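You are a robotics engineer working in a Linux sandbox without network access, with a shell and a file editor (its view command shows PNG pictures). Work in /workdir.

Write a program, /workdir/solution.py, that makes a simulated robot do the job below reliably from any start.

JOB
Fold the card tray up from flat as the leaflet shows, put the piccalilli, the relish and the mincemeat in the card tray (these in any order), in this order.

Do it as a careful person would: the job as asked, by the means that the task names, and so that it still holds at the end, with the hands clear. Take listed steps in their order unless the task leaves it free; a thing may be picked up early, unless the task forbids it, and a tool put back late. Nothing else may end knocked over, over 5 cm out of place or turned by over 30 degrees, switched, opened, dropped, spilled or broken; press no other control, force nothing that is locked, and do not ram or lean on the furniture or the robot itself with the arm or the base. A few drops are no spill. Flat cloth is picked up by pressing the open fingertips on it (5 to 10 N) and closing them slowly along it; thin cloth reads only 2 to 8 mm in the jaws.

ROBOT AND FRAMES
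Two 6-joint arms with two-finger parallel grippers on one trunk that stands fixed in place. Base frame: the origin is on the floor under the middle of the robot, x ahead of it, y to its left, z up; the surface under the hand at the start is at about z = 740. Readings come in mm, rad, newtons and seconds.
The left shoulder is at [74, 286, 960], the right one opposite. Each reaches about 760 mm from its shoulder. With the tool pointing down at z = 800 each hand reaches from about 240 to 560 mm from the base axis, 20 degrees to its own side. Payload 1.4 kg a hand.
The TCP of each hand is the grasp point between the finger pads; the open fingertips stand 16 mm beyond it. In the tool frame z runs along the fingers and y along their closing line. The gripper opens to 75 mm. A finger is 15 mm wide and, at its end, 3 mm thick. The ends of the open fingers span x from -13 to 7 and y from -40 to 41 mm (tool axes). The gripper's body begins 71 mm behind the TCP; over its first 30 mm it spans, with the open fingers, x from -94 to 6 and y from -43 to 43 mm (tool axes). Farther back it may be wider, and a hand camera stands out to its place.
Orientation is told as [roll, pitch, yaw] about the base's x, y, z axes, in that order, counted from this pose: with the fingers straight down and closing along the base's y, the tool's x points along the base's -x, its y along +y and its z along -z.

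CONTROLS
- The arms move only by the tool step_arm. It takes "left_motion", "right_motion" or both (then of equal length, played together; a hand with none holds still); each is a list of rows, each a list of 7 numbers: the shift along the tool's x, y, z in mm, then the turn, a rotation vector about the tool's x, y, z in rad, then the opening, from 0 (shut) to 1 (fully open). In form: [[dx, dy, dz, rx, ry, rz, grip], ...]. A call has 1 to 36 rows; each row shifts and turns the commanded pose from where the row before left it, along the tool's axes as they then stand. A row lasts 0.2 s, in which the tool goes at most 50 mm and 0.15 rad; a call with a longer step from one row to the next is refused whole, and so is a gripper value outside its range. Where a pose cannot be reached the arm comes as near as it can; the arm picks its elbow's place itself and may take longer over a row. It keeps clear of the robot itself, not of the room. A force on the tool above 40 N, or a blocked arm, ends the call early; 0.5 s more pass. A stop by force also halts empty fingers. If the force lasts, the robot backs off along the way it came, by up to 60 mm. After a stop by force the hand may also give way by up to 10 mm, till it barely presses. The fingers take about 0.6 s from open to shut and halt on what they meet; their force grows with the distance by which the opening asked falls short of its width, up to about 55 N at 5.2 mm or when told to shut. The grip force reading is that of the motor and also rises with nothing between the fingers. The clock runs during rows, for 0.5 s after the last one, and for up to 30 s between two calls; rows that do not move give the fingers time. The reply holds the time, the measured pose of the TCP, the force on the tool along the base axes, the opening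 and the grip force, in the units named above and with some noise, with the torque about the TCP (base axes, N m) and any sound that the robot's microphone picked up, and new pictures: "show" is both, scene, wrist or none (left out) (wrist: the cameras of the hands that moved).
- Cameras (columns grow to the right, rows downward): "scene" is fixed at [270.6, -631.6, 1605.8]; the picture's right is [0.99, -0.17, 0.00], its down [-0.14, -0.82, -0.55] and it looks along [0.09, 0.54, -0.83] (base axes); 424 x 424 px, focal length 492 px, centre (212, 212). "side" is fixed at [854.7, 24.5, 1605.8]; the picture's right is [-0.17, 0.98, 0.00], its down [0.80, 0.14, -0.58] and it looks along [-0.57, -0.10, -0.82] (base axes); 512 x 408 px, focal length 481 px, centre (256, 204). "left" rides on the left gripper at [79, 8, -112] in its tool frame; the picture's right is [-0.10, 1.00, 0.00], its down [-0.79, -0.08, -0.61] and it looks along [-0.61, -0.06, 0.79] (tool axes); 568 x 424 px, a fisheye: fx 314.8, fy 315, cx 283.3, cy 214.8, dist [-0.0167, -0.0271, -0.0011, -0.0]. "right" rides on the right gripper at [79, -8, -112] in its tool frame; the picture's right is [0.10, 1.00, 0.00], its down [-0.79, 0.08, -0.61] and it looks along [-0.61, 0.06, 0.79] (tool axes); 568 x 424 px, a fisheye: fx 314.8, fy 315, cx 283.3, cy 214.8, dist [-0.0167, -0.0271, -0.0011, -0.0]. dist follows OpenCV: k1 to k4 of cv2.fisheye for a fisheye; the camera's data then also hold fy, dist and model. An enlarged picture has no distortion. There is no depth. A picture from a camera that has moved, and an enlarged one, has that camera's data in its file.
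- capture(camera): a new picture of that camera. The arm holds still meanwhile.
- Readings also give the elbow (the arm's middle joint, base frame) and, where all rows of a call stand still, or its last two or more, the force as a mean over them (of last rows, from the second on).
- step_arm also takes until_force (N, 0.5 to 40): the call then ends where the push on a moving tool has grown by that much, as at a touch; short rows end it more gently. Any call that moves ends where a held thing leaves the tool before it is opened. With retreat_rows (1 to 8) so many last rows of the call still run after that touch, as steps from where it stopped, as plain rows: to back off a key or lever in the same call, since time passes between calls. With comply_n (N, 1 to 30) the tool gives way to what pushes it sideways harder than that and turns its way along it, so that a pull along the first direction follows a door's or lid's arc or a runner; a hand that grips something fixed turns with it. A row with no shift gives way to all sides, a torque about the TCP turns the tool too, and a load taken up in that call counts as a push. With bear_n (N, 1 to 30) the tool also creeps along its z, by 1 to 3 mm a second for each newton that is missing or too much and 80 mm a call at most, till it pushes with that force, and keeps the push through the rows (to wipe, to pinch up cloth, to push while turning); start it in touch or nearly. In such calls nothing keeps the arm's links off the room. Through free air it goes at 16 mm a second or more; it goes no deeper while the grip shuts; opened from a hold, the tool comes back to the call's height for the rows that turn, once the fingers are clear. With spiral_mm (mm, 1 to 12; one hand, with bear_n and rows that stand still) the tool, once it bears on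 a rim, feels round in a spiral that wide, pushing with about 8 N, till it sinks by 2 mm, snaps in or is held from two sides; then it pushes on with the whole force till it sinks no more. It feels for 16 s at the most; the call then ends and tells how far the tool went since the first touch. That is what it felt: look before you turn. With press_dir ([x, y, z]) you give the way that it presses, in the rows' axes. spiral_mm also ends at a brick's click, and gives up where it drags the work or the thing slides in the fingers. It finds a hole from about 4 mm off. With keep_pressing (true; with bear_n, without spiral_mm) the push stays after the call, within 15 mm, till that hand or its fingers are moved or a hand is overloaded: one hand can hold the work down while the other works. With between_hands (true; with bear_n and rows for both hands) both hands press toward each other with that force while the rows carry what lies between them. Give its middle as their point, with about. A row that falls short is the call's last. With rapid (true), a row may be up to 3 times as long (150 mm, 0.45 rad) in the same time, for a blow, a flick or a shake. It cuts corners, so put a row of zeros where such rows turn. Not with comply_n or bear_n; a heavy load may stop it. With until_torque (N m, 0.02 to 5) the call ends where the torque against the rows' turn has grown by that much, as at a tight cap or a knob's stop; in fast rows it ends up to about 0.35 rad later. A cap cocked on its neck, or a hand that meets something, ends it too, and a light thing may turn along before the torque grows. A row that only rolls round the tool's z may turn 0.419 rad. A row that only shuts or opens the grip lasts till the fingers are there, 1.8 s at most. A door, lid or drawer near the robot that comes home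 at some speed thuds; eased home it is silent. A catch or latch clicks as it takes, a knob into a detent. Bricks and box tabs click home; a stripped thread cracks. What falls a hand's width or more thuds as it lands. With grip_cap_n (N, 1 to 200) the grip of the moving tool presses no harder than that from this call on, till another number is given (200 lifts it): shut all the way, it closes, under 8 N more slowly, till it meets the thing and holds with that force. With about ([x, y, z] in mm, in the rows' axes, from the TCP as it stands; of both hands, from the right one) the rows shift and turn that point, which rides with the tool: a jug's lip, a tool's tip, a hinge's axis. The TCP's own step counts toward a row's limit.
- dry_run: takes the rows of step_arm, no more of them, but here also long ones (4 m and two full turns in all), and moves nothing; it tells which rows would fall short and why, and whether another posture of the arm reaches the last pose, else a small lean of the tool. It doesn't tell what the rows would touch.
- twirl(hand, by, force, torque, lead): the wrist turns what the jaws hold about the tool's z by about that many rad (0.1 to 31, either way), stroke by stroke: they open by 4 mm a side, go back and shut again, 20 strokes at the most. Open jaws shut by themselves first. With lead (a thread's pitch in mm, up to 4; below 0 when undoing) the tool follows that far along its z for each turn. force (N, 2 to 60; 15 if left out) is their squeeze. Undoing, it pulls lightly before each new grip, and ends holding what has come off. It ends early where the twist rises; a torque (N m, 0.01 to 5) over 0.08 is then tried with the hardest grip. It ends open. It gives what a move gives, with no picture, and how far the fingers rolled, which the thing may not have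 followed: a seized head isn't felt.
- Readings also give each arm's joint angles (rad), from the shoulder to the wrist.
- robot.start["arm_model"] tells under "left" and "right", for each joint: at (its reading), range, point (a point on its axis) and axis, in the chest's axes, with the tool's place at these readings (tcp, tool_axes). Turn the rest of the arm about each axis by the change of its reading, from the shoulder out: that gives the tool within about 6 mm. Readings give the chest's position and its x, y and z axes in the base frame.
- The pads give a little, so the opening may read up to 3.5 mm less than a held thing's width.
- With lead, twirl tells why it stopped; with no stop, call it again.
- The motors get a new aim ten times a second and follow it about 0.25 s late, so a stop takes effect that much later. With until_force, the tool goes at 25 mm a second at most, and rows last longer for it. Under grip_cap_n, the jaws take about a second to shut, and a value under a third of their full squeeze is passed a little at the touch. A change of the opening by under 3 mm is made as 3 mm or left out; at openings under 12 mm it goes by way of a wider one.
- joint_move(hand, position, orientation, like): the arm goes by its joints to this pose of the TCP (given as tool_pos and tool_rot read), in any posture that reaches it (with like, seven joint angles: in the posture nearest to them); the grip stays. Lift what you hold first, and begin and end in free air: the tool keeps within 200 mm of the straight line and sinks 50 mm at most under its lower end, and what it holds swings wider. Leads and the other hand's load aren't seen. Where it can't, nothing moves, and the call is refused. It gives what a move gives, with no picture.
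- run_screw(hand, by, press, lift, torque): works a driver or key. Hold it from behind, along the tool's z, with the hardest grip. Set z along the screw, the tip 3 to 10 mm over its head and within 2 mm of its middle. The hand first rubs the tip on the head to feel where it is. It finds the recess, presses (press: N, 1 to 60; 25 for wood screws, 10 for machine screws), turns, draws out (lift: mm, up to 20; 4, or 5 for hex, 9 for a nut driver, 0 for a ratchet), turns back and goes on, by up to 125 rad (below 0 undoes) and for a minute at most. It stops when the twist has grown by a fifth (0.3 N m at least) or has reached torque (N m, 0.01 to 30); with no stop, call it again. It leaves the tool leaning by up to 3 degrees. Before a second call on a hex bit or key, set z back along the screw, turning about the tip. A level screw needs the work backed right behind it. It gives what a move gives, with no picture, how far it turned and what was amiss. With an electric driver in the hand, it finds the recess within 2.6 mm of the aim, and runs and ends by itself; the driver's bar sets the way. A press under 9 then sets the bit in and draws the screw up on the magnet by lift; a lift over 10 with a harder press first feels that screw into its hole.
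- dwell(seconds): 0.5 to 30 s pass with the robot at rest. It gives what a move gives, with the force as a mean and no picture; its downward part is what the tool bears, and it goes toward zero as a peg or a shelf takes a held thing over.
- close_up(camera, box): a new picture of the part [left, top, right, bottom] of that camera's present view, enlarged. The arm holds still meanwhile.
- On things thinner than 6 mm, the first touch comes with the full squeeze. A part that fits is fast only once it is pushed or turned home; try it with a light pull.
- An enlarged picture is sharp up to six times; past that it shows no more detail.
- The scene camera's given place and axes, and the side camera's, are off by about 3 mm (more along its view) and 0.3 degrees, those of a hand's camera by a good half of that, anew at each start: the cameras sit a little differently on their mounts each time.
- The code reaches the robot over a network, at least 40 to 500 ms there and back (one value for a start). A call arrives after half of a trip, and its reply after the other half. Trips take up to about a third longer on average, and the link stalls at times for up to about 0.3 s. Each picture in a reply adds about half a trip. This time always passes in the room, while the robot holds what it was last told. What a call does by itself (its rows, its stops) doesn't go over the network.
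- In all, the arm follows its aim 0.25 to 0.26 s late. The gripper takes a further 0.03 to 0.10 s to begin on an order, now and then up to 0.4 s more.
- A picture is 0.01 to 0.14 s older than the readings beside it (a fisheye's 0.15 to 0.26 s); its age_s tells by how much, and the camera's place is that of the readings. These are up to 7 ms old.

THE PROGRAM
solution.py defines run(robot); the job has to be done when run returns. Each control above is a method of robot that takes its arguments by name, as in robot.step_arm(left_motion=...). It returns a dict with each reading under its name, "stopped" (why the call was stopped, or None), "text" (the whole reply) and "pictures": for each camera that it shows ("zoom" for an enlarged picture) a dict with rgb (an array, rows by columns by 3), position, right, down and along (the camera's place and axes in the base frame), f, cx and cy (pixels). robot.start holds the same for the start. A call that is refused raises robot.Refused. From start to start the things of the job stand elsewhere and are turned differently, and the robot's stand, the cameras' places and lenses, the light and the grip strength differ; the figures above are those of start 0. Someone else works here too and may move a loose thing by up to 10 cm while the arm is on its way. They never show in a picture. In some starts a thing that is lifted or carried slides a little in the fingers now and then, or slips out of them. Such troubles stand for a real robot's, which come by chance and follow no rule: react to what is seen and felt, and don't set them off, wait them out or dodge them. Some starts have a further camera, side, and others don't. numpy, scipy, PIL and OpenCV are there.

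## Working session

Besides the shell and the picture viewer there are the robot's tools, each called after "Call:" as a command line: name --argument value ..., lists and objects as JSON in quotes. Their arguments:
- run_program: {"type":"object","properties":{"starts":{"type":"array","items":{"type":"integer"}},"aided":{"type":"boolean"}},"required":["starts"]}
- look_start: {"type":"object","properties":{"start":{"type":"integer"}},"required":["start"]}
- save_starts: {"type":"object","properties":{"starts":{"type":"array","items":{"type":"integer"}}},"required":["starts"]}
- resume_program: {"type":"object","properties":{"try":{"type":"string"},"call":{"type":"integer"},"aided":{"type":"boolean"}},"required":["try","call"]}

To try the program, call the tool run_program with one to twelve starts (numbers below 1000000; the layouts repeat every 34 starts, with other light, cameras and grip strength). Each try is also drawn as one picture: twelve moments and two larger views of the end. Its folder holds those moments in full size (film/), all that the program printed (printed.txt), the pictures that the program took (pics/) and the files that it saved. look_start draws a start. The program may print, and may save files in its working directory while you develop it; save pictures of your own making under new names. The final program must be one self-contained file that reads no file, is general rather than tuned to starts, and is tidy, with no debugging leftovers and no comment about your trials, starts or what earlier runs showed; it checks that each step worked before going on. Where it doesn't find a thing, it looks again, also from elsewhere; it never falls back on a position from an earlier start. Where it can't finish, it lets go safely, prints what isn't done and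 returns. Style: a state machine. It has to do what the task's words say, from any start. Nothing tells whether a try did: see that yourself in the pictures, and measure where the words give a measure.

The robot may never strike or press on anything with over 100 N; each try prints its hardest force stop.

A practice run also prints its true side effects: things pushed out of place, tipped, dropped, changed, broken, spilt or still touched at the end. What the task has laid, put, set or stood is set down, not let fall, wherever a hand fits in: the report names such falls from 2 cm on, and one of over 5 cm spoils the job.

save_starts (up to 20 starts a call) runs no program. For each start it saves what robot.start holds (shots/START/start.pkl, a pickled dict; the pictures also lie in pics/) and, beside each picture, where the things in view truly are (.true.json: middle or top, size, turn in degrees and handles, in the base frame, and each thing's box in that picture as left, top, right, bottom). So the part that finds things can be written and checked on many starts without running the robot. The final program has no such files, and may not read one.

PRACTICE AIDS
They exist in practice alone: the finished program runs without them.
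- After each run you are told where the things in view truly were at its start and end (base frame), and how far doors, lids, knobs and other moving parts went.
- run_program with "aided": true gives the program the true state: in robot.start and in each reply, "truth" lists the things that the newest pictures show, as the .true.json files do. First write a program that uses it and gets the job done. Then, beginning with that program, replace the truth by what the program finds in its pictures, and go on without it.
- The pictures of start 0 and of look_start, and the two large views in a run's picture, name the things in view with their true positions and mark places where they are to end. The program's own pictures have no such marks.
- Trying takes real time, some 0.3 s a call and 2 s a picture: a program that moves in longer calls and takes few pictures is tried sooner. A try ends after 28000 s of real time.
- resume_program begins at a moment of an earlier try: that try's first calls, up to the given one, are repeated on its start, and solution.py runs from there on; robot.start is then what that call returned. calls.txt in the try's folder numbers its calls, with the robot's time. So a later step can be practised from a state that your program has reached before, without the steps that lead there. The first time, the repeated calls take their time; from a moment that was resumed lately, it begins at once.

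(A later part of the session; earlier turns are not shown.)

```bash
cd /workdir && cat src/40_tray.py src/60_folding.py
```

```text
# -------------------------------------------------------------------------- tray

CARD = 3.0                                  # thickness; the hinges lie in its middle
HALF_WIDTH, HALF_LENGTH = 56.5, 113.3       # of the base
WALL_HEIGHT, WALL_END = 48.5, 110.0         # of a long wall; the ears hinge on its ends
OUTER, TOP, INNER = 48.0, 6.8, 46.1         # the three panels of an end
BLANK_WIDTH = HALF_WIDTH + WALL_HEIGHT      # half sizes of the flat blank
BLANK_LENGTH = HALF_LENGTH + OUTER + TOP + INNER
JAR_RADIUS, JAR_HEIGHT, LID_RADIUS, LABEL_RADIUS = 26.0, 70.0, 22.5, 17.0


def box(a0, a1, b0, b1):
    return [(a0, b0), (a1, b0), (a1, b1), (a0, b1)]


def sample_outline(corners, step=5.0):
    """Points along a counter-clockwise outline, and the outward normals there."""
    points, normals = [], []
    for a, b in zip(np.array(corners, float), np.roll(corners, -1, 0)):
        length = norm(b - a)
        along = (b - a) / length
        for t in np.linspace(2.5, length - 2.5, int(length / step)):
            points.append(a + t * along)
            normals.append((along[1], -along[0]))
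    return np.array(points), np.array(normals)


def split_outline(corners, step=30.0):
    """The outline with its long sides split, as a fisheye bends them."""
    sides = zip(np.array(corners, float), np.roll(corners, -1, 0))
    return np.vstack([np.linspace(a, b, int(norm(b - a) / step) + 1, endpoint=False) for a, b in sides])


EAR_SHAPE = [(3.5, 0), (46, 0), (44.5, 27), (30.5, 52), (7.5, 52), (3.5, 48)]
END_SHAPES = [box(-58.3, 58.3, 0, OUTER), box(-54, 54, 0, TOP), [(-54, 0), (54, 0), (51.3, INNER), (-51.3, INNER)]]
SHAPES = ([box(-HALF_WIDTH, HALF_WIDTH, -HALF_LENGTH, HALF_LENGTH)]
          + [box(0, WALL_HEIGHT, -WALL_END, WALL_END), EAR_SHAPE, EAR_SHAPE] * 2 + END_SHAPES * 2)
OUTLINES = [split_outline(shape) for shape in SHAPES]


def edge_samples():
    """Panel, place and normal of points on the panels' edges, leaving out the tabs."""
    rows = []
    for panel, shape in enumerate(SHAPES):
        for point, normal in zip(*sample_outline(shape)):
            if not (shape is END_SHAPES[2] and normal[1] > 0.9 and 18 < abs(point[0]) < 42):
                rows.append([panel, *point, *normal])
    rows = np.array(rows)
    return rows[:, 0].astype(int), rows[:, 1:3], rows[:, 3:5]


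EDGE_PANELS, EDGE_POINTS, EDGE_NORMALS = edge_samples()

# A tray is told by 15 numbers: x, y and yaw of its frame, and its hinges (0 flat, 90 folded).
POSE = [0, 1, 2]
WALL = {1: 3, -1: 4}
EAR = {(1, 1): 5, (1, -1): 6, (-1, 1): 7, (-1, -1): 8}      # by end and side
CHAIN = {1: [9, 10, 11], -1: [12, 13, 14]}                  # outer, top and inner hinge


class Tray:
    def __init__(self, values):
        self.values = np.array(values, float)

    @classmethod
    def flat(cls, frame):
        return cls([frame.x, frame.y, frame.yaw] + [0] * 12)

    @property
    def frame(self):
        return Frame(*self.values[POSE])

    def wall(self, side):
        return self.values[WALL[side]]

    def ear(self, end, side):
        return self.values[EAR[end, side]]

    def outer(self, end):
        return self.values[CHAIN[end][0]]

    def flap(self, end):
        """Angle between the table and the last panel of an end."""
        return self.values[CHAIN[end]].sum()

    def but(self, index, value):
        values = self.values.copy()
        values[index] = value
        return Tray(values)

    def panels(self):
        """For each panel: its origin, its two axes and the normal of its inner face."""
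        x, y, z = np.eye(3)
        panels = [(z * CARD / 2, x, y, z)]
        for side in SIGNS:
            c, s = cos_sin(self.wall(side))
            hinge, up, inward = vec(side * HALF_WIDTH, 0, CARD / 2), side * c * x + s * z, c * z - side * s * x
            panels.append((hinge, up, y, inward))
            for end in SIGNS:
                c, s = cos_sin(self.ear(end, side))
                panels.append((hinge + end * WALL_END * y, up, end * c * y + s * inward, c * inward - end * s * y))
        for end in SIGNS:
            hinge = vec(0, end * HALF_LENGTH, CARD / 2)
            for length, angle in zip((OUTER, TOP, INNER), np.cumsum(self.values[CHAIN[end]])):
                c, s = cos_sin(angle)
                panels.append((hinge, x, end * c * y + s * z, c * z - end * s * y))
                hinge = hinge + length * panels[-1][2]
        panels = np.array(panels) @ self.frame.axes.T
        panels[:, 0] += self.frame.origin
        return panels

    def faces(self, eye):
        """The panels as they are seen from `eye`: each by the face that looks that way."""
        panels = self.panels()
        facing = np.sign(((eye - panels[:, 0]) * panels[:, 3]).sum(1))
        panels[:, 0] += facing[:, None] * panels[:, 3] * CARD / 2
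        return panels

    def edges(self, eye):
        """The edge samples in the base frame, and their outward normals."""
        faces = self.faces(eye)[EDGE_PANELS]
        span = faces[:, 1:3]
        return (faces[:, 0] + np.einsum("nk,nki->ni", EDGE_POINTS, span),
                np.einsum("nk,nki->ni", EDGE_NORMALS, span))

    def polygons(self, eye):
        return [face[0] + outline @ face[1:3] for face, outline in zip(self.faces(eye), OUTLINES)]


# ----------------------------------------------------------------------- folding
#
# Each step begins and ends with both hands above the tray, and `arms.frame` is the
# tray's frame.  The hand on an end's side works on that end while the other holds
# the tray down.  Card springs back, so every crease is bent well beyond its place.

CARRIER, PINCHER = 1, -1        # one hand tips the blank up by a flap, the other takes a long wall


def above(sign, axes=DOWN, opening=None):
    return Way((0, sign * 220, 140), axes, opening)


def along_flap(end, angle, twist=0):
    """Tool axes with the fingers in the plane of a panel that rises outward at `angle`."""
    return rot_x(end * (angle - 90)) @ rot_y(twist) @ DOWN


def pad(side, opening, x=0):
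    """The tool point at the end of one finger."""
    return vec(x, side * opening / 2, 16)


def at_end(end, y, z, axes, opening, rows=3, tip=None, push=None):
    """A waypoint on the tray's middle line; `y` and the first part of `push` count outward."""
    return Way((0, end * y, z), axes, opening, rows, tip, push and (0, end * push[0], push[1]))


def on_flap(end, angle, opening=0, rows=3, depth=28, outer=0, push=None):
    """The fingertips `depth` down the flap, which stands at `angle` on an outer wall at `outer`."""
    y, z = (vec(HALF_LENGTH, CARD / 2) + (OUTER + TOP / 2) * cos_sin(outer)
            + (INNER + TOP / 2 - depth) * cos_sin(angle))
    return at_end(end, y, z, along_flap(end, angle), opening, rows, push=push)


def check_pinch(arms, sign, what):
    if not 0.8 < arms.width(sign) < 8:
        raise Trouble(f"the pinch missed the {what}")


def hold_down(arms, sign, at, axes, force):
    """Press shut fingertips on the card; gives the waypoints that take the hand off again."""
    arms.move({sign: [Way((*at, 110), axes, 0)]})
    spot = arms.land({sign: Way((*at, CARD), axes, 0)})[sign]
    arms.move({sign: [Way(spot, rows=2, force=(0, 0, -force))]})
    return [Way(spot, rows=2), Way(spot + vec(0, 0, 110)), above(sign)]


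def pry_flap(arms, end, push=12):
    """Lift the flap at an end off the table, by the friction of a pad that pushes on its edge."""
    opening = 42

    def work(y, z, tilt, force=None, rows=3):
        return at_end(end, y, z, rot_x(end * tilt) @ DOWN, opening, rows, pad(end, opening, 1), force)

    def hold(outward, down, rows):
        return Way(spot, rows=rows, force=(0, end * outward, -down))

    def arc(angle, rows):
        (c, s), radius = cos_sin(angle), np.interp(angle, (15, 50), (50, 47))
        inward, upward = np.interp(angle, (25, 60), (push, 7)), np.interp(angle, (0, 15, 60), (1, 1.5, 2))
        return work(edge - radius + radius * c, table + radius * s, np.interp(angle, (0, 20, 70), (-6, 8, 0)),
                    (-inward * c - upward * s, upward * c - inward * s), rows)

    arms.move({end: [at_end(end, 200, 110, DOWN, opening)], -end: [at_end(end, -95, 110, DOWN, 0)]})
    landed = arms.land({end: work(BLANK_LENGTH + 7, 0, -6), -end: at_end(end, -95, CARD, DOWN, 0)})
    spot, (_, y, table) = landed[-end], landed[end]
    arms.move({end: [work(end * y, table, -6, (0, -6), 2), work(BLANK_LENGTH, table, -6, (-push, -6), 5), wait()],
               -end: [hold(0, 20, 2), hold(0.8 * push, 22, 5), wait()]})
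    edge = end * arms.where(end)[1]
    if edge < BLANK_LENGTH - 12:
        raise Trouble("the fingertip missed the flap's edge")
    arms.move({end: [arc(a, 3) for a in (7, 15, 25, 35, 45)] + [arc(a, 2) for a in (60, 75, 88)] + [wait()],
               -end: [wait(6), hold(5, 20, 9), hold(2, 20, 6)]})
    arms.move({end: [work(edge - 19, 42, 0), work(edge + 8, 42, 0), work(edge, 110, 0), above(end)],
               -end: [hold(0, 18, 3), wait(3), Way(spot, rows=2), Way(spot + vec(0, 0, 60)), above(-end)]})


def crease_flap(arms, end):
    """Scoop a slightly raised flap into the jaws and bend it, so that it stays up as a handle."""
    def scoop(y, z, opening):
        return at_end(end, y, z, along_flap(end, 50), opening, tip=pad(end, opening))

    arms.move({end: [scoop(235, 60, 70), scoop(232, 9, 70), scoop(196, 8, 70), scoop(192, 10, 30),
                     on_flap(end, 50), wait()], -end: [above(-end)]})
    check_pinch(arms, end, "flap")
    arms.move({end: [on_flap(end, a) for a in (70, 90, 112)] + [wait()] + [on_flap(end, a) for a in (90, 62)]
               + [on_flap(end, 62, 36), wait(1), on_flap(end, 62, 36, depth=-30), above(end)]})


def on_wall(side, angle, hinge=None, opening=0, rows=3, depth=26, below=0, y=-15, **push):
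    """The pincher's tips `depth` down a long wall that leaves its hinge (x, z) at `angle`."""
    (x, z), (c, s), out = hinge or (side * HALF_WIDTH, CARD / 2), cos_sin(angle), WALL_HEIGHT - depth
    at = (x + side * (out * c + below * s), y + PINCHER * (out - 18.5) * tan(20), z + out * s - below * c)
    return Way(at, rot_y(side * (90 - angle)) @ rot_x(-20 * PINCHER) @ across(PINCHER), opening, rows, **push)


def raise_wall(arms, tray, side, home):
    """Tip the blank up by a flap, pinch a long wall in the air, lay the blank down at `home` and bend the wall in."""
    roll, twist, angle = (-52, 0, 78) if side > 0 else (26, -30, 48)
    pivot = vec(-side * (BLANK_WIDTH if tray.wall(-side) < 30 else HALF_WIDTH + 0.5), 0, 0)

    def rolled(point, part):
        return pivot + rot_y(roll * part) @ (point - pivot)

    def handle(depth=28, opening=0, part=0.0, rows=3):
        at = vec(*on_flap(CARRIER, 60, depth=depth).at) + vec((28 - depth) * tan(twist), 0, 0)
        return Way(rolled(at, part) + vec(0, 0, 2 * (part > 0)),
                   rot_y(roll * part) @ along_flap(CARRIER, 60, twist), opening, rows)

    def hinge(part):
        return tuple(rolled(vec(side * HALF_WIDTH, 0, CARD / 2), part)[::2])

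    def let_go_of_handle(part):
        return [handle(opening=36, part=part), wait(1), handle(-12, 36, part), Way((0, CARRIER * 260, 170), DOWN)]

    arms.move({CARRIER: [handle(-30, 36), handle(0, 36), handle(28, 36), handle(rows=4), wait()],
               PINCHER: [above(PINCHER, across(PINCHER), 70)]})
    check_pinch(arms, CARRIER, "flap")
    below = 30 * cos_sin(angle - abs(roll) - tray.wall(side))[1]
    near = on_wall(side, angle, hinge(1), 70, depth=-35, below=below)
    arms.move({CARRIER: [handle(part=k / 4) for k in (1, 2, 3, 4)] + [wait(1)]})
    arms.move({PINCHER: [near, on_wall(side, angle, hinge(1), 70, below=below),
                         on_wall(side, angle, hinge(1), rows=6), wait()]})
    if not 0.8 < arms.width(PINCHER) < 8:
        arms.move({PINCHER: [wait(3, 70), near, above(PINCHER, across(PINCHER))]})
        arms.move({CARRIER: [handle(part=k / 4) for k in (3, 2, 1, 0)] + let_go_of_handle(0)})
        raise Trouble("the pinch missed the long wall")
    arms.move({CARRIER: let_go_of_handle(1)})
    arms.frame = home
    down = [on_wall(side, angle + (95 - angle) * k / 4, hinge(1 - k / 4), torque=(0, -side * 50 * k, 0))
            for k in (1, 2, 3, 4)]
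    over = [on_wall(side, a, rows=4, force=(0, 0, -4), torque=(0, -side * 220, 0)) for a in (115, 134)]
    arms.move({PINCHER: down + over + [wait(), on_wall(side, 110), on_wall(side, 80), wait(3, 30),
                                       on_wall(side, 80, opening=30, depth=-40), above(PINCHER, across(PINCHER))]})


def press_wall(arms, side, goal=150):
    """With one fingertip on the tray's floor, close the other over a long wall and hold it bent in."""
    def anchored(slant, opening, lean, rows=3, push=None, x=0, z=0):
        axes = rot_y(-side * lean) @ rot_x(-PINCHER * slant) @ across(PINCHER)
        return Way((side * x, -15, CARD + 4 * cos_sin(lean)[1] + z), axes, opening, rows,
                   pad(-side * PINCHER, opening, 7), push and (-side * push[0], 0, -push[1]))

    (c, s), (lean_c, lean_s) = cos_sin(180 - goal), cos_sin(35)
    shut = (CARD / 2 - 1.5 * CARD * c + HALF_WIDTH * s) / (lean_s * c + lean_c * s)
    slant = arms.roomiest((10, 14, 18, 22), lambda a: {PINCHER: [anchored(a, shut, 35, push=(3, 23))]})

    def way(*args, **kwargs):
        return anchored(slant, *args, **kwargs)

    arms.move({CARRIER: [Way((0, CARRIER * 260, 170), DOWN)],
               PINCHER: [way(FULL, 3, x=22, z=110), way(FULL, 3, x=22, z=40), way(FULL, 3, x=14, z=16),
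                         way(FULL, 3, 2, z=9), way(FULL, 4, z=-9), wait(1)]})
    arms.move({PINCHER: [way(FULL, 6, 2, (0, 18)), way(71, 20, 3, (2, 20)), way(61, 30, 3, (3, 20)),
                         way(46, 35, 4, (3, 21)), wait(1), way(shut, 35, 6, (3, 23)), wait(4)]})
    arms.dwell(12)
    arms.move({PINCHER: [way(46, 35, 3, (0, 18)), way(62, 28, 3, (0, 18)), way(FULL, 12, 3, (0, 18)),
                         way(FULL, 8, 2, z=4), way(FULL, 5, 2, x=8, z=14), way(FULL, 5, x=14, z=100),
                         above(PINCHER, across(PINCHER))]})


def fold_ear(arms, tray, end, side, top=168):
    """Pinch an ear from above and turn it in about its hinge."""
    def axis(wall):
        return vec(side * cos_sin(wall)[0], 0, cos_sin(wall)[1])

    def ray(angle, wall):
        return vec(0, end, 0) * cos_sin(angle)[0] + axis(wall + 90) * cos_sin(angle)[1]

    def on_ear(lean, angle, opening=0, rows=2, up=0, turn=None, push=0):
        x, z, wall = side * ray(angle if turn is None else turn, lean), -axis(lean), tray.wall(side)
        at = vec(side * HALF_WIDTH, end * WALL_END, CARD / 2) + 36 * ray(angle, wall) + 24 * axis(wall) - up * z
        return Way(at, np.c_[x, np.cross(z, x), z], opening, rows, force=tuple(push * ray(angle + 90, wall)))

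    start = min(tray.ear(end, side), 70) - 3
    first = max(28, start)
    lean = arms.roomiest((86, 89, 92, 95, 98, 101), lambda a: {
        end: [on_ear(a, angle, up=up) for angle in (first, 85, top) for up in (0, 60)]}, enough=6)
    arms.move({end: [above(end, DOWN, 46)]})
    release = hold_down(arms, -end, (-10, -end * 143), DOWN, 14)
    arms.move({end: [on_ear(lean, start, 46, 3, 60, first), on_ear(lean, start, 46, 3, 0, first),
                     on_ear(lean, first, rows=5), wait()]})
    check_pinch(arms, end, "ear")
    arms.move({end: [on_ear(lean, a, push=1.5) for a in np.linspace(first, top, 9)[1:]] + [wait(12)]})
    arms.move({end: [on_ear(lean, a) for a in (140, 120, 100, 88)] + [wait(3, 24), wait(1), on_ear(lean, 88, 24, 3, 60)]})
    arms.move({end: [above(end)], -end: release})


def crease_top(arms, end):
    """Stand an end up by its flap, pinch it by the narrow top panel, and crease the hinge under that."""
    def lifted(outer, angle):
        c, s = cos_sin(outer)
        return on_flap(end, angle, depth=30, outer=outer, push=(-2.5 * s, 2.5 * c))

    def upright(z, rows):
        return at_end(end, HALF_LENGTH + 1.2, z, along_flap(end, 88), 9, rows, push=(-1.5, 0))

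    def on_top(outer, angle, opening=0, push=0, up=0):
        c, s = cos_sin(outer)
        y, z = vec(HALF_LENGTH, CARD / 2) + OUTER * vec(c, s) + (2.5 + up) * cos_sin(angle)
        return at_end(end, y, z, along_flap(end, angle), opening, push=(push * s, -push * c))

    arms.move({end: [above(end, DOWN, 36)]})
    release = hold_down(arms, -end, (-10, -end * 45), rot_x(18 * end) @ DOWN, 17)
    arms.move({end: [on_flap(end, 60, 36, depth=-30), on_flap(end, 60, 36, depth=30),
                     on_flap(end, 60, rows=4, depth=30), wait()]})
    check_pinch(arms, end, "flap")
    arms.move({end: [lifted(*a) for a in ((10, 70), (25, 85), (45, 95), (65, 95), (80, 92), (88, 88))] + [wait()]})
    height, aim = OUTER + CARD, OUTER
    arms.move({end: [wait(3, 9), upright(aim, 5), wait(1)]})
    for _ in range(3):
        excess = arms.where(end)[2] - height
        if excess < 0.7:
            break
        aim -= excess
        arms.move({end: [upright(aim, 2), wait(1)]})
    arms.move({end: [upright(height, 1), wait(1, 0), wait()]})
    check_pinch(arms, end, "top of the end wall")
    arms.move({end: [on_top(*a, push=5) for a in ((75, 95), (60, 100), (45, 105), (30, 108), (18, 110))] + [wait(3)]})
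    arms.move({end: [on_top(40, 110), on_top(60, 110, push=-2), on_top(50, 105), on_top(50, 105, 40), wait(1),
                     on_top(50, 105, 40, up=70), above(end)]})
    arms.move({-end: release})


def roll_end(arms, end):
    """Straddle a creased end, roll its flap in over the ears, and drag the flap down into the slots."""
    def outside(y, z, lean, opening, push=None):
        return at_end(end, y, z, along_flap(end, 90 - lean), opening, tip=pad(end, opening), push=push)

    def astride(z, opening, down=0):
        return [at_end(end, HALF_LENGTH - 3.3, z, DOWN, opening, push=(0, -down)), wait()]

    arms.move({end: [above(end, DOWN, FULL)]})
    release = hold_down(arms, -end, (-10, -end * 45), rot_x(18 * end) @ DOWN, 17)
    arms.move({end: [outside(200, 90, 50, FULL), outside(185, 50, 50, FULL), outside(150, 21, 50, FULL),
                     outside(135, 27, 50, FULL, (-1.5, 0)), outside(122, 37, 48, FULL, (-2.5, 0)),
                     outside(122, 38, 38, 52, (-2, -1)), wait(1)]})
    for way in (outside(121, 36, 20, 47, (-1, -3)), outside(120, 32, 5, 39, (0, -3)),
                outside(118, 24, 0, 27, (1, -3)), outside(117, 19, 0, 16, (1, -2))):
        arms.move({end: [way, wait(1)]})
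    for row in ((20, 12), (36, 12), (33, 9), (29, 9, 6), (25, 9, 10), (20, 9, 14), (15, 9, 14)):
        arms.move({end: astride(*row)})
    arms.move({end: astride(18, 30) + astride(90, 30) + [above(end)]})
    arms.move({-end: release})


def press_end(arms, end):
    """Press on top of a rolled end till its tabs click into their slots."""
    def on_top(z, down=0):
        return [at_end(end, HALF_LENGTH - 4.3, z, DOWN, 0, push=(0, -down)), wait()]

    top = OUTER + CARD
    arms.move({end: on_top(110) + on_top(top + 7) + on_top(top - 3), -end: [above(-end)]})
    for force in (10, 18, 25):
        arms.move({end: on_top(top, force)})
    arms.move({end: on_top(top + 40) + [above(end)]})


def shift_tray(arms, tray, home):
    """Slide a tray back to `home` by a long wall that stands."""
    side = max(SIGNS, key=lambda s: tray.wall(s) - 15 * s)
    angle = tray.wall(side)
    arms.move({CARRIER: [Way((0, CARRIER * 260, 170), DOWN)],
               PINCHER: [on_wall(side, angle, opening=40, depth=-50), on_wall(side, angle, opening=40),
                         on_wall(side, angle, rows=4), wait()]})
    check_pinch(arms, PINCHER, "long wall")
    arms.frame = home
    arms.move({PINCHER: [on_wall(side, angle, rows=10, depth=24), on_wall(side, angle), wait(3, 30),
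                         on_wall(side, angle, opening=30, depth=-50), above(PINCHER, across(PINCHER))]})
```

```bash
cd /workdir && cat src/70_moving.py src/90_job.py
```

```text
# ----------------------------------------------------------------- moving things
#
# These steps work in the base frame, with heights counted from the table.

GRASP_HEIGHT, HOVER = 46.0, 80.0
LOW_CARRY = 14.0                # a jar travels this close to the table where nothing is in its way


def leaned(heading, lean):
    """Tool axes turned by `heading` about the vertical, the hand leaning toward its camera's side."""
    return rot_z(heading) @ rot_y(-lean) @ DOWN


def choose_home(room):
    """Where to fold: as near the arms' best place as the table's edge and what stands behind allow."""
    corners = [(x, s * y, 0) for x, y in ((-25, HALF_LENGTH), (0, 230)) for s in SIGNS]
    hands = [(x, s * y, z) for x, y, z in ((125, 0, 0), (125, 160, 0), (155, 100, 110), (100, 340, 70)) for s in SIGNS]

    def cost(frame):
        off_table = max(0, 30 - room.support(frame.to_base(corners)).min())
        cramped = max(0, 35 - room.clearance(frame.to_base(hands)).min())
        return 3 * (off_table + cramped) + abs(frame.x - 392) + 0.3 * abs(frame.y + 10) + 4 * abs(frame.yaw + 11)

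    return min(itertools.starmap(Frame, itertools.product(range(362, 411, 6), (-40, -25, -10, 10), (-14, -11, -8))),
               key=cost)


def in_the_way(spots, blank, home):
    """Which spots for jars lie where the hands work, or where the blank passes on its way home."""
    spots = np.c_[np.atleast_2d(spots), np.full(len(np.atleast_2d(spots)), TABLE)]
    x, y, _ = home.from_base(spots).T
    blocking = (x < 180) & (abs(y) < 395)
    for part in np.linspace(0, 1, 6):
        x, y, _ = abs(blank.toward(home, part).from_base(spots)).T
        blocking |= (x < BLANK_WIDTH + 60) & (y < BLANK_LENGTH + 60)
    return blocking


class Mover:
    """Drags the blank and carries jars, clear of the room, the tray and the other jars."""

    def __init__(self, arms, room, tray, other_jars):
        self.arms, self.room, self.tray = arms, room, tray
        arms.frame = Frame()
        card = tray.edges(vec(0, 0, 2 * TABLE))[0]
        self.posts = np.array([(x, y, 3, z) for x, y, z in card if z > TABLE + 8]
                              + [(*jar, JAR_RADIUS, TABLE + JAR_HEIGHT) for jar in other_jars]).reshape(-1, 4)

    def gaps(self, centres, radii):
        """Level and upright gaps between balls and the posts that stand for things on the table."""
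        level = norm(centres[:, None, :2] - self.posts[None, :, :2]) - radii[:, None] - self.posts[:, 2]
        return level, (centres[:, 2] - radii)[:, None] - self.posts[:, 3]

    def clearance(self, sign, way):
        """The room that a hand has at a waypoint, to its limits and to everything round it."""
        aim = self.arms.resolve(way, self.arms.aim[sign])
        centres, radii = hand_balls(aim.position, aim.axes, aim.opening)
        return min(self.arms.room(sign, [way]), np.maximum(*self.gaps(centres, radii)).min(initial=np.inf))

    # ---- the blank

    def plan_drag(self, frames):
        """For each hand a point on the blank and tool axes that serve all along the frames, or None."""
        points = [(x, y) for x in (-85, -40, 0, 40) for y in (40, 95, 145)]
        options = {}
        for sign in SIGNS:
            options[sign] = []
            for (x, y), heading, lean in itertools.product(points, (0, -45, -90), (0, 12)):
                point, axes = vec(x, sign * y, CARD), leaned(sign * heading, lean)
                ways = [Way(frame.to_base(point) - vec(0, 0, TABLE), axes, 0) for frame in frames]
                room = min(self.room.support([way.at for way in ways]).min() - 10,
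                           *(self.clearance(sign, way) for way in ways))
                if room > 10:
                    joints = [self.arms.commanded_joints(sign, self.arms.resolve(way, self.arms.aim[sign]))[0]
                              for way in ways]
                    merit = min(room, 25) - lean - abs(heading) / 15 - (abs(x + 20) + abs(y - 120)) / 10
                    options[sign].append((merit, point, axes, joints))
            options[sign].sort(key=lambda option: -option[0])
        pairs = itertools.product(*(options[sign][:30] for sign in SIGNS))
        for pair in sorted(pairs, key=lambda pair: -pair[0][0] - pair[1][0]):
            (_, a, _, left), (_, b, _, right) = pair
            if norm(a - b) > 130 and min(map(gap_between_arms, left, right)) > 50:
                return {sign: option[1:3] for sign, option in zip(SIGNS, pair)}
        return None

    def drag(self, home):
        """Slide the blank toward `home` under two fingertips."""
        for part in (1, 0.6, 0.3):
            frames = [self.tray.frame.toward(home, part * k / 3) for k in range(4)]
            if plan := self.plan_drag(frames):
                break
        else:
            raise Trouble("the hands cannot both reach the blank")
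        paths = {s: [frame.to_base(plan[s][0]) - vec(0, 0, TABLE) for frame in frames] for s in SIGNS}
        self.arms.move({s: [Way(paths[s][0] + vec(0, 0, 130), plan[s][1], 0)] for s in SIGNS})
        landed = self.arms.land({s: Way(paths[s][0], plan[s][1], 0) for s in SIGNS})
        lead = {sign: vec(0, 0, landed[sign][2] - CARD) for sign in SIGNS}

        def pulled(sign, station, rows):
            way = (paths[sign][-1] - paths[sign][0])[:2]
            return Way(paths[sign][station] + lead[sign], rows=rows, force=(*(4.5 * way / max(norm(way), 1)), -10))

        self.arms.move({s: [pulled(s, k, 5 if k else 3) for k in range(4)] + [wait()] for s in SIGNS})
        for _ in range(3):
            lags = {s: (paths[s][-1] - self.arms.where(s)) * vec(1, 1, 0) for s in SIGNS}
            if max(map(norm, lags.values())) < 3:
                break
            lead = {s: lead[s] + lags[s] * min(1, 12 / max(norm(lags[s]), 1)) for s in SIGNS}
            self.arms.move({s: [pulled(s, -1, 3), wait()] for s in SIGNS})
        ends = {s: vec(*self.arms.where(s)[:2], landed[s][2]) for s in SIGNS}
        self.arms.move({s: [Way(ends[s], rows=2, force=(0, 0, -10)), Way(rows=2), Way(ends[s] + vec(0, 0, 130))]
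                        for s in SIGNS})

    # ---- jars

    @staticmethod
    def at_jar(spot, heading, lean, lift=0.0, opening=None, rows=1):
        return Way((*spot, GRASP_HEIGHT + lift), leaned(heading, lean), opening, rows, np.zeros(3))

    def best_heading(self, sign, spot, lean):
        """The heading with the most room for a hand to take or leave a jar at `spot`, or None."""
        def merit(heading):
            room = min(self.clearance(sign, self.at_jar(spot, heading, lean, lift, FULL)) for lift in (0, HOVER))
            return min(room, 25) - abs(heading + 40 * sign) / 30 if room > 8 else -np.inf

        best, heading = max((merit(sign * heading), sign * heading) for heading in range(-120, 61, 15))
        return heading if best > -np.inf else None

    def grips(self, jar, leans):
        """The ways to take a jar, as hand, heading and lean, the most upright first."""
        for lean, sign in itertools.product(leans, sorted(SIGNS, key=lambda s: -s * jar[1])):
            heading = self.best_heading(sign, jar, lean)
            if heading is not None:
                yield sign, heading, lean

    def plan_parking(self, jar, home):
        """A grip, and the nearest free spot out of the way with the heading to leave the jar there."""
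        spots = table_grid(np.arange(240, 620, 15), np.arange(-600, 601, 15), 0).reshape(-1, 3)
        free = (self.room.support(spots) > 55) & (self.room.clearance(spots) > 90)
        free &= self.gaps(spots, np.zeros(len(spots)))[0].min(1, initial=np.inf) > 70
        free &= norm(spots[:, :2] - jar) > 30
        for shift in ((0, 0), (15, 15), (15, -15), (-15, 15), (-15, -15)):
            free &= ~in_the_way(spots[:, :2] + shift, self.tray.frame, home)
        spots = sorted(spots[free, :2], key=lambda spot: norm(spot - jar))
        for sign, heading, lean in self.grips(jar, (0, 12, 24, 36, 48)):
            for spot in (spot for spot in spots if norm(spot - vec(60, 300 * sign)) < 490 and spot[1] * sign > 0):
                there = self.best_heading(sign, spot, lean)
                if there is not None and self.best_heading(sign, spot, 0) is not None:
                    return (sign, heading, lean), spot, there
        raise Trouble("there is no way to move a jar aside")

    def hover(self, jar, grip):
        """Bring the open hand over a jar; gives where the jar is seen from there, or None."""
        sign, heading, lean = grip
        self.arms.move({sign: [self.at_jar(jar, heading, lean, HOVER + 20, FULL),
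                               self.at_jar(jar, heading, lean, HOVER), wait()]})
        xs, ys = (np.arange(c - 70, c + 70, 1.5) for c in jar)
        lids = [vec(x, y) for x, y, score in find_lids(self.arms.picture(sign), xs, ys) if score > 0.25]
        return min(lids, key=lambda lid: norm(lid - jar), default=None)

    def take(self, jar, grip):
        sign, heading, lean = grip
        self.arms.move({sign: [self.at_jar(jar, heading, lean, 45, rows=2), self.at_jar(jar, heading, lean, rows=4),
                               wait(1), wait(4, 40), wait(2, 0)]})
        if abs(self.arms.width(sign) - 2 * JAR_RADIUS) > 6:
            raise Trouble("the hand did not get the jar")

    def carry(self, grip, start, goal, goal_heading):
        """Carry the held jar along a straight line, rising only over what stands there."""
        sign, heading, lean = grip
        parts = np.linspace(0, 1, int(max(norm(goal - start) / 25, abs(goal_heading - heading) / 6)) + 2)
        stations = [(start + (goal - start) * part, heading + (goal_heading - heading) * part) for part in parts]
        lifts = []
        for spot, turn in stations:
            centres, radii = hand_balls(vec(*spot, TABLE + GRASP_HEIGHT), leaned(turn, lean), 2 * JAR_RADIUS)
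            level, upright = self.gaps(np.vstack([centres, (*spot, TABLE + JAR_RADIUS)]), np.r_[radii, JAR_RADIUS])
            lifts.append(max(LOW_CARRY, 16 - upright[level < 22].min(initial=np.inf)))
        lifts = ndimage.maximum_filter1d(lifts, 3, mode="nearest")
        ways = []
        for (spot, turn), before, after in zip(stations, np.r_[0, lifts], lifts):
            ways.append(self.at_jar(spot, turn, lean, after, rows=3 if abs(after - before) > 5 else 1))
        self.arms.move({sign: ways + [wait(1)]}, carrying=True)

    def set_down(self, grip, spot, heading, floor=0.0):
        sign, _, lean = grip
        self.arms.move({sign: [self.at_jar(spot, heading, lean, floor + 12, rows=3),
                               self.at_jar(spot, heading, lean, floor - 2, rows=4), wait()]}, carrying=True)
        self.arms.move({sign: [self.at_jar(spot, heading, lean, floor), wait(4, 68), wait(1),
                               self.at_jar(spot, heading, lean, HOVER + 20, rows=5)]})


# --------------------------------------------------------------------------- job

JARS = 3
SLOT = 62.0                     # from the tray's middle to the outer jars
MAX_TRIES = 5                   # of one step

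# Poses to look from: x, y (toward the hand's own side) and z of the fingertips, heading and lean.
SURVEY_POSES = ((330, 160, 200, 0, 8), (340, 400, 200, 0, 8), (400, 330, 190, -90, 0),
                (400, 170, 170, -60, 0), (330, 200, 180, 30, 20))
SECOND_SURVEY_POSES = ((420, 250, 240, 0, 20), (380, 430, 200, 45, 10), (440, 300, 200, -70, 10),
                       (300, 300, 180, -100, 0), (400, 150, 160, 0, 0))
TRAY_POSES = ((-25, 140, 165, 0, 0), (0, 150, 180, -90, 0))
CALIBRATION_POSES = TRAY_POSES + ((-40, 150, 110, -120, 0), (10, 150, 110, -50, 25), (40, 160, 110, -20, -15),
                                  (40, 120, 120, 50, 0))


class Job:
    """The state machine.  Each state does its work and returns the next state with its arguments."""

    def __init__(self, robot):
        self.arms = Arms(robot)
        self.tray = self.room = self.home = None
        self.jars = []                          # x and y of each jar, in the base frame
        self.batches = []                       # sightings of the flat blank
        self.tuned = False
        self.locked = set()                     # ends whose tabs have clicked home
        self.tries = collections.Counter()

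    def run(self):
        state = (self.survey,)
        while state:
            try:
                state = state[0](*state[1:])
            except Trouble as trouble:
                print(f"{state[0].__name__}: {trouble}")
                state = (self.recover,) if self.allowed(self.recover, limit=25) else None
        self.report()

    def allowed(self, state, *arguments, limit=MAX_TRIES):
        """Count a try of a step; False once it has been tried too often."""
        key = (state.__name__, *arguments)
        self.tries[key] += 1
        return self.tries[key] <= limit

    # ---- looking

    def views_from(self, frame, poses):
        """Pictures of both hands from these poses, or from nearer the robot where there is no room."""
        def viewpoint(sign, x, y, z, heading, lean):
            ways = [Way((x - back, sign * y, z), leaned(sign * heading, lean), FULL) for back in range(0, 101, 20)]
            return self.arms.roomiest(ways, lambda way: {sign: [way]})

        self.arms.frame, views = frame, []
        for pose in poses:
            self.arms.move({sign: [viewpoint(sign, *pose), wait()] for sign in SIGNS})
            self.arms.make_exact()
            views += [self.arms.picture(sign) for sign in SIGNS]
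        return views

    def calibrate(self, views, frame, sightings):
        """Add views of the flat blank to the arms' calibration."""
        for _ in range(2):
            frame = calibrate(self.arms.calibration, self.batches + [(frame, sightings)])[-1]
            sightings = [seen for view in views if (seen := sight_blank(view, frame))]
        self.batches.append((frame, sightings))
        self.tray = Tray.flat(calibrate(self.arms.calibration, self.batches)[-1])
        self.arms.recalibrated()

    def see_jars(self, views):
        found = find_jars(views, np.arange(170, 780, 1.5), np.arange(-620, 620, 1.5))
        self.jars = [jar for jar, score in found[:JARS] if score > 0.7]

    def survey(self):
        """Find the blank, the jars and the free room on the table."""
        views = []
        for poses in (SURVEY_POSES, SECOND_SURVEY_POSES):
            views += self.views_from(Frame(), poses)
            frame, sightings = find_blank(views)
            if all(sum(seen.view.calibration.sign == s for seen in sightings) >= 2 for s in SIGNS):
                self.batches = []
                self.calibrate(views, frame, sightings)
                self.see_jars(views)
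                if len(self.jars) == JARS:
                    break
        if self.tray is None:
            return (self.survey,) if self.allowed(self.survey, limit=1) else None
        self.room = self.arms.surroundings = Room(views, self.tray.frame, self.jars)
        self.home = choose_home(self.room)
        return (self.decide,)

    def seek_jars(self):
        """Look the whole table over for the jars."""
        views = []
        for poses in (SURVEY_POSES, SECOND_SURVEY_POSES):
            views += self.views_from(Frame(), poses)
            self.see_jars(views)
            if len(self.jars) == JARS:
                break
        return (self.look,)

    def look(self):
        """Measure the tray from above its working place, or from elsewhere if it is not seen well."""
        views = []
        over = replace(self.home, y=np.clip(self.tray.frame.y, -80, 110))
        for frame, poses in ((over, TRAY_POSES), (Frame(), SURVEY_POSES)):
            views += self.views_from(frame, poses)
            tray, share = fit_tray(views, self.tray)
            if share > 0.93 - 0.12 * len(self.loaded()):
                self.tray = tray
                return (self.decide,)
        raise Trouble("the tray is not seen as it should be")

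    def tune(self):
        """Calibrate the arms where they will fold, and feel for the height of the fingertips."""
        views = self.views_from(self.home, CALIBRATION_POSES)
        frame = fit_tray(views[:4], self.tray)[0].frame
        self.calibrate(views, frame, [seen for view in views if (seen := sight_blank(view, frame))])
        arms = self.arms
        arms.frame = self.tray.frame
        arms.move({s: [Way((-10, s * 140, 110), DOWN, 0)] for s in SIGNS})
        landed = arms.land({s: Way((-10, s * 140, CARD - 3), DOWN, 0) for s in SIGNS})
        arms.move({s: [Way(landed[s], rows=3, force=(0, 0, -20)), wait()] for s in SIGNS})
        errors = {s: CARD - arms.where(s)[2] for s in SIGNS}
        arms.move({s: [Way(rows=2), Way(landed[s] + vec(0, 0, 110)), above(s)] for s in SIGNS})
        for sign in SIGNS:
            arms.calibration[sign].tip_lift += errors[sign]
        arms.recalibrated()
        self.tuned = True
        return (self.decide,)

    # ---- deciding

    def loaded(self):
        """The places of the jars that stand in the tray, in its frame."""
        places = [self.tray.frame.from_base((*jar, TABLE))[:2] for jar in self.jars]
        return [p for p in places if self.locked and abs(p[0]) < HALF_WIDTH - 15 and abs(p[1]) < HALF_LENGTH - 20]

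    def loose(self):
        """The numbers of the jars that are not in the tray, the nearest to it first."""
        places = [self.tray.frame.from_base((*jar, TABLE))[:2] for jar in self.jars]
        outside = [k for k, p in enumerate(places) if not any((p == q).all() for q in self.loaded())]
        return sorted(outside, key=lambda k: norm(places[k]))

    def is_astray(self, distance, angle):
        frame = self.tray.frame
        return norm(frame.origin - self.home.origin) > distance or abs(frame.yaw - self.home.yaw) > angle

    def next_fold(self):
        """The next step of folding that the tray needs, with its arguments; None when it is folded."""
        tray, ends = self.tray, [end for end in SIGNS if end not in self.locked]
        for end in ends:
            if tray.outer(end) < 20 and tray.flap(end) < 45:
                return (self.pry_flap if tray.flap(end) < 15 else self.crease_flap), end
        for side in (-1, 1):
            if tray.wall(side) < 50:
                return self.raise_wall, side
            ears_flat = all(tray.ear(end, side) < 30 for end in SIGNS)
            if tray.wall(side) < 84 and ears_flat and self.tries["press_wall", side] < 2:
                return self.press_wall, side
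        for end, side in itertools.product(ends, SIGNS):
            if tray.ear(end, side) < 60 and tray.outer(end) < 20:
                return self.fold_ear, end, side
        for end in ends:
            if tray.outer(end) < 20:
                return self.crease_top, end
            return (self.roll_end if tray.flap(end) < 225 else self.press_end), end
        return None

    def next_step(self):
        if len(self.jars) < JARS and self.tries["seek_jars",] < 2:
            return (self.seek_jars,)
        if not (fold := self.next_fold()):
            return (self.load, self.loose()[0]) if self.loose() else None
        for number in self.loose():
            if in_the_way(self.jars[number], self.tray.frame, self.home)[0]:
                return self.park, number
        if not self.tuned:
            return (self.drag if self.is_astray(14, 3) else self.tune,)
        if self.is_astray(25, 5):
            return (self.shift_tray if max(map(self.tray.wall, SIGNS)) > 60 else self.drag,)
        return fold

    def decide(self):
        step = self.next_step()
        self.arms.frame = self.tray.frame
        return step if step and self.allowed(*step, limit=12 if len(step) == 1 else MAX_TRIES) else (self.finish,)

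    # ---- folding

    def expect(self, index, value):
        self.tray = self.tray.but(index, value)
        return (self.look,)

    def drag(self):
        Mover(self.arms, self.room, self.tray, self.jars).drag(self.home)
        return self.expect(POSE, astuple(self.home))

    def shift_tray(self):
        shift_tray(self.arms, self.tray, self.home)
        return self.expect(POSE, astuple(self.home))

    def pry_flap(self, end):
        pry_flap(self.arms, end)
        return self.expect(CHAIN[end], (0, 0, 40))

    def crease_flap(self, end):
        crease_flap(self.arms, end)
        return self.expect(CHAIN[end], (0, 0, 62))

    def raise_wall(self, side):
        raise_wall(self.arms, self.tray, side, self.home)
        return self.expect(POSE + [WALL[side]], (*astuple(self.home), 73))

    def press_wall(self, side):
        press_wall(self.arms, side)
        return self.expect(WALL[side], 85)

    def fold_ear(self, end, side):
        fold_ear(self.arms, self.tray, end, side)
        return self.expect(EAR[end, side], 86)

    def crease_top(self, end):
        crease_top(self.arms, end)
        return self.expect(CHAIN[end], (45, 45, 23))

    def roll_end(self, end):
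        roll_end(self.arms, end)
        return self.expect(CHAIN[end], (90, 73, 106))

    def press_end(self, end):
        clicks = self.arms.clicks
        press_end(self.arms, end)
        if self.arms.clicks > clicks:
            self.locked.add(end)
        return self.expect(CHAIN[end], (90, 85, 94))

    # ---- jars

    def mover_for(self, number):
        return Mover(self.arms, self.room, self.tray, self.jars[:number] + self.jars[number + 1:])

    def pick_up(self, mover, number, grip):
        """Take a jar; False if it is not where it was."""
        sign = grip[0]
        self.arms.frame = self.home
        self.arms.move({sign: [Way((0, sign * 220, 160))], -sign: [Way((0, -sign * 300, 180), across(-sign), FULL)]})
        self.arms.frame = Frame()
        seen = mover.hover(self.jars[number], grip)
        if seen is None or norm(seen - self.jars[number]) > 25:
            return False
        self.jars[number] = seen
        mover.take(seen, grip)
        return True

    def park(self, number):
        """Stand a jar aside, where a hand can later take it from straight above."""
        mover = self.mover_for(number)
        grip, spot, heading = mover.plan_parking(self.jars[number], self.home)
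        if not self.pick_up(mover, number, grip):
            return (self.seek_jars,)
        mover.carry(grip, self.jars[number], spot, heading)
        mover.set_down(grip, spot, heading)
        self.jars[number] = spot
        return (self.decide,) if any(in_the_way(self.jars, self.tray.frame, self.home)) else (self.look,)

    def free_slot(self, sign):
        """Where along the tray the next jar goes: the ends first, then between the two."""
        taken = [place[1] for place in self.loaded()]
        for y in (-sign * SLOT, sign * SLOT):
            if all(abs(y - other) > 2 * JAR_RADIUS + 4 for other in taken):
                return y
        return np.mean(taken)

    def load(self, number):
        mover = self.mover_for(number)
        grip = next(mover.grips(self.jars[number], (0, 12)), None)
        if grip is None:
            return self.park, number
        if not self.pick_up(mover, number, grip):
            return (self.seek_jars,)
        frame, sign = self.tray.frame, grip[0]
        spot, heading = frame.to_base((0, self.free_slot(sign), 0))[:2], frame.yaw - 90 * sign
        mover.carry(grip, self.jars[number], spot, heading)
        mover.set_down(grip, spot, heading, CARD)
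        self.jars[number] = spot
        return (self.look,)

    # ---- ending

    def let_go(self):
        """Stop pushing, open the hands and draw them back and up."""
        arms = self.arms
        arms.frame = Frame()
        arms.move({s: [Way(rows=2), wait(3, min(FULL, arms.width(s) + 22))] for s in SIGNS})
        back = {s: arms.where(s) - 60 * arms.aim[s].axes[:, 2] for s in SIGNS}
        arms.move({s: [Way(back[s], rows=4), Way((*back[s][:2], max(back[s][2], 140)))]
                   for s in SIGNS if arms.where(s)[2] < 130} or {1: [wait(1)]})

    def recover(self):
        self.let_go()
        return (self.look if self.room else self.survey,)

    def finish(self):
        self.arms.frame = self.home
        self.arms.move({s: [Way((0, s * 260, 200), opening=FULL)] for s in SIGNS})
        return None

    def report(self):
        undone = []
        if self.tray is None:
            undone.append("the blank was not found")
        elif len(self.locked) < 2:
            undone.append("the tray is not folded and locked")
        elif len(self.loaded()) < JARS:
            undone.append(f"{JARS - len(self.loaded())} of the jars are not in the tray")
        print("Not done: " + "; ".join(undone) if undone else "Done: the tray is folded and holds the three jars.")


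def run(robot):
    Job(robot).run()
```

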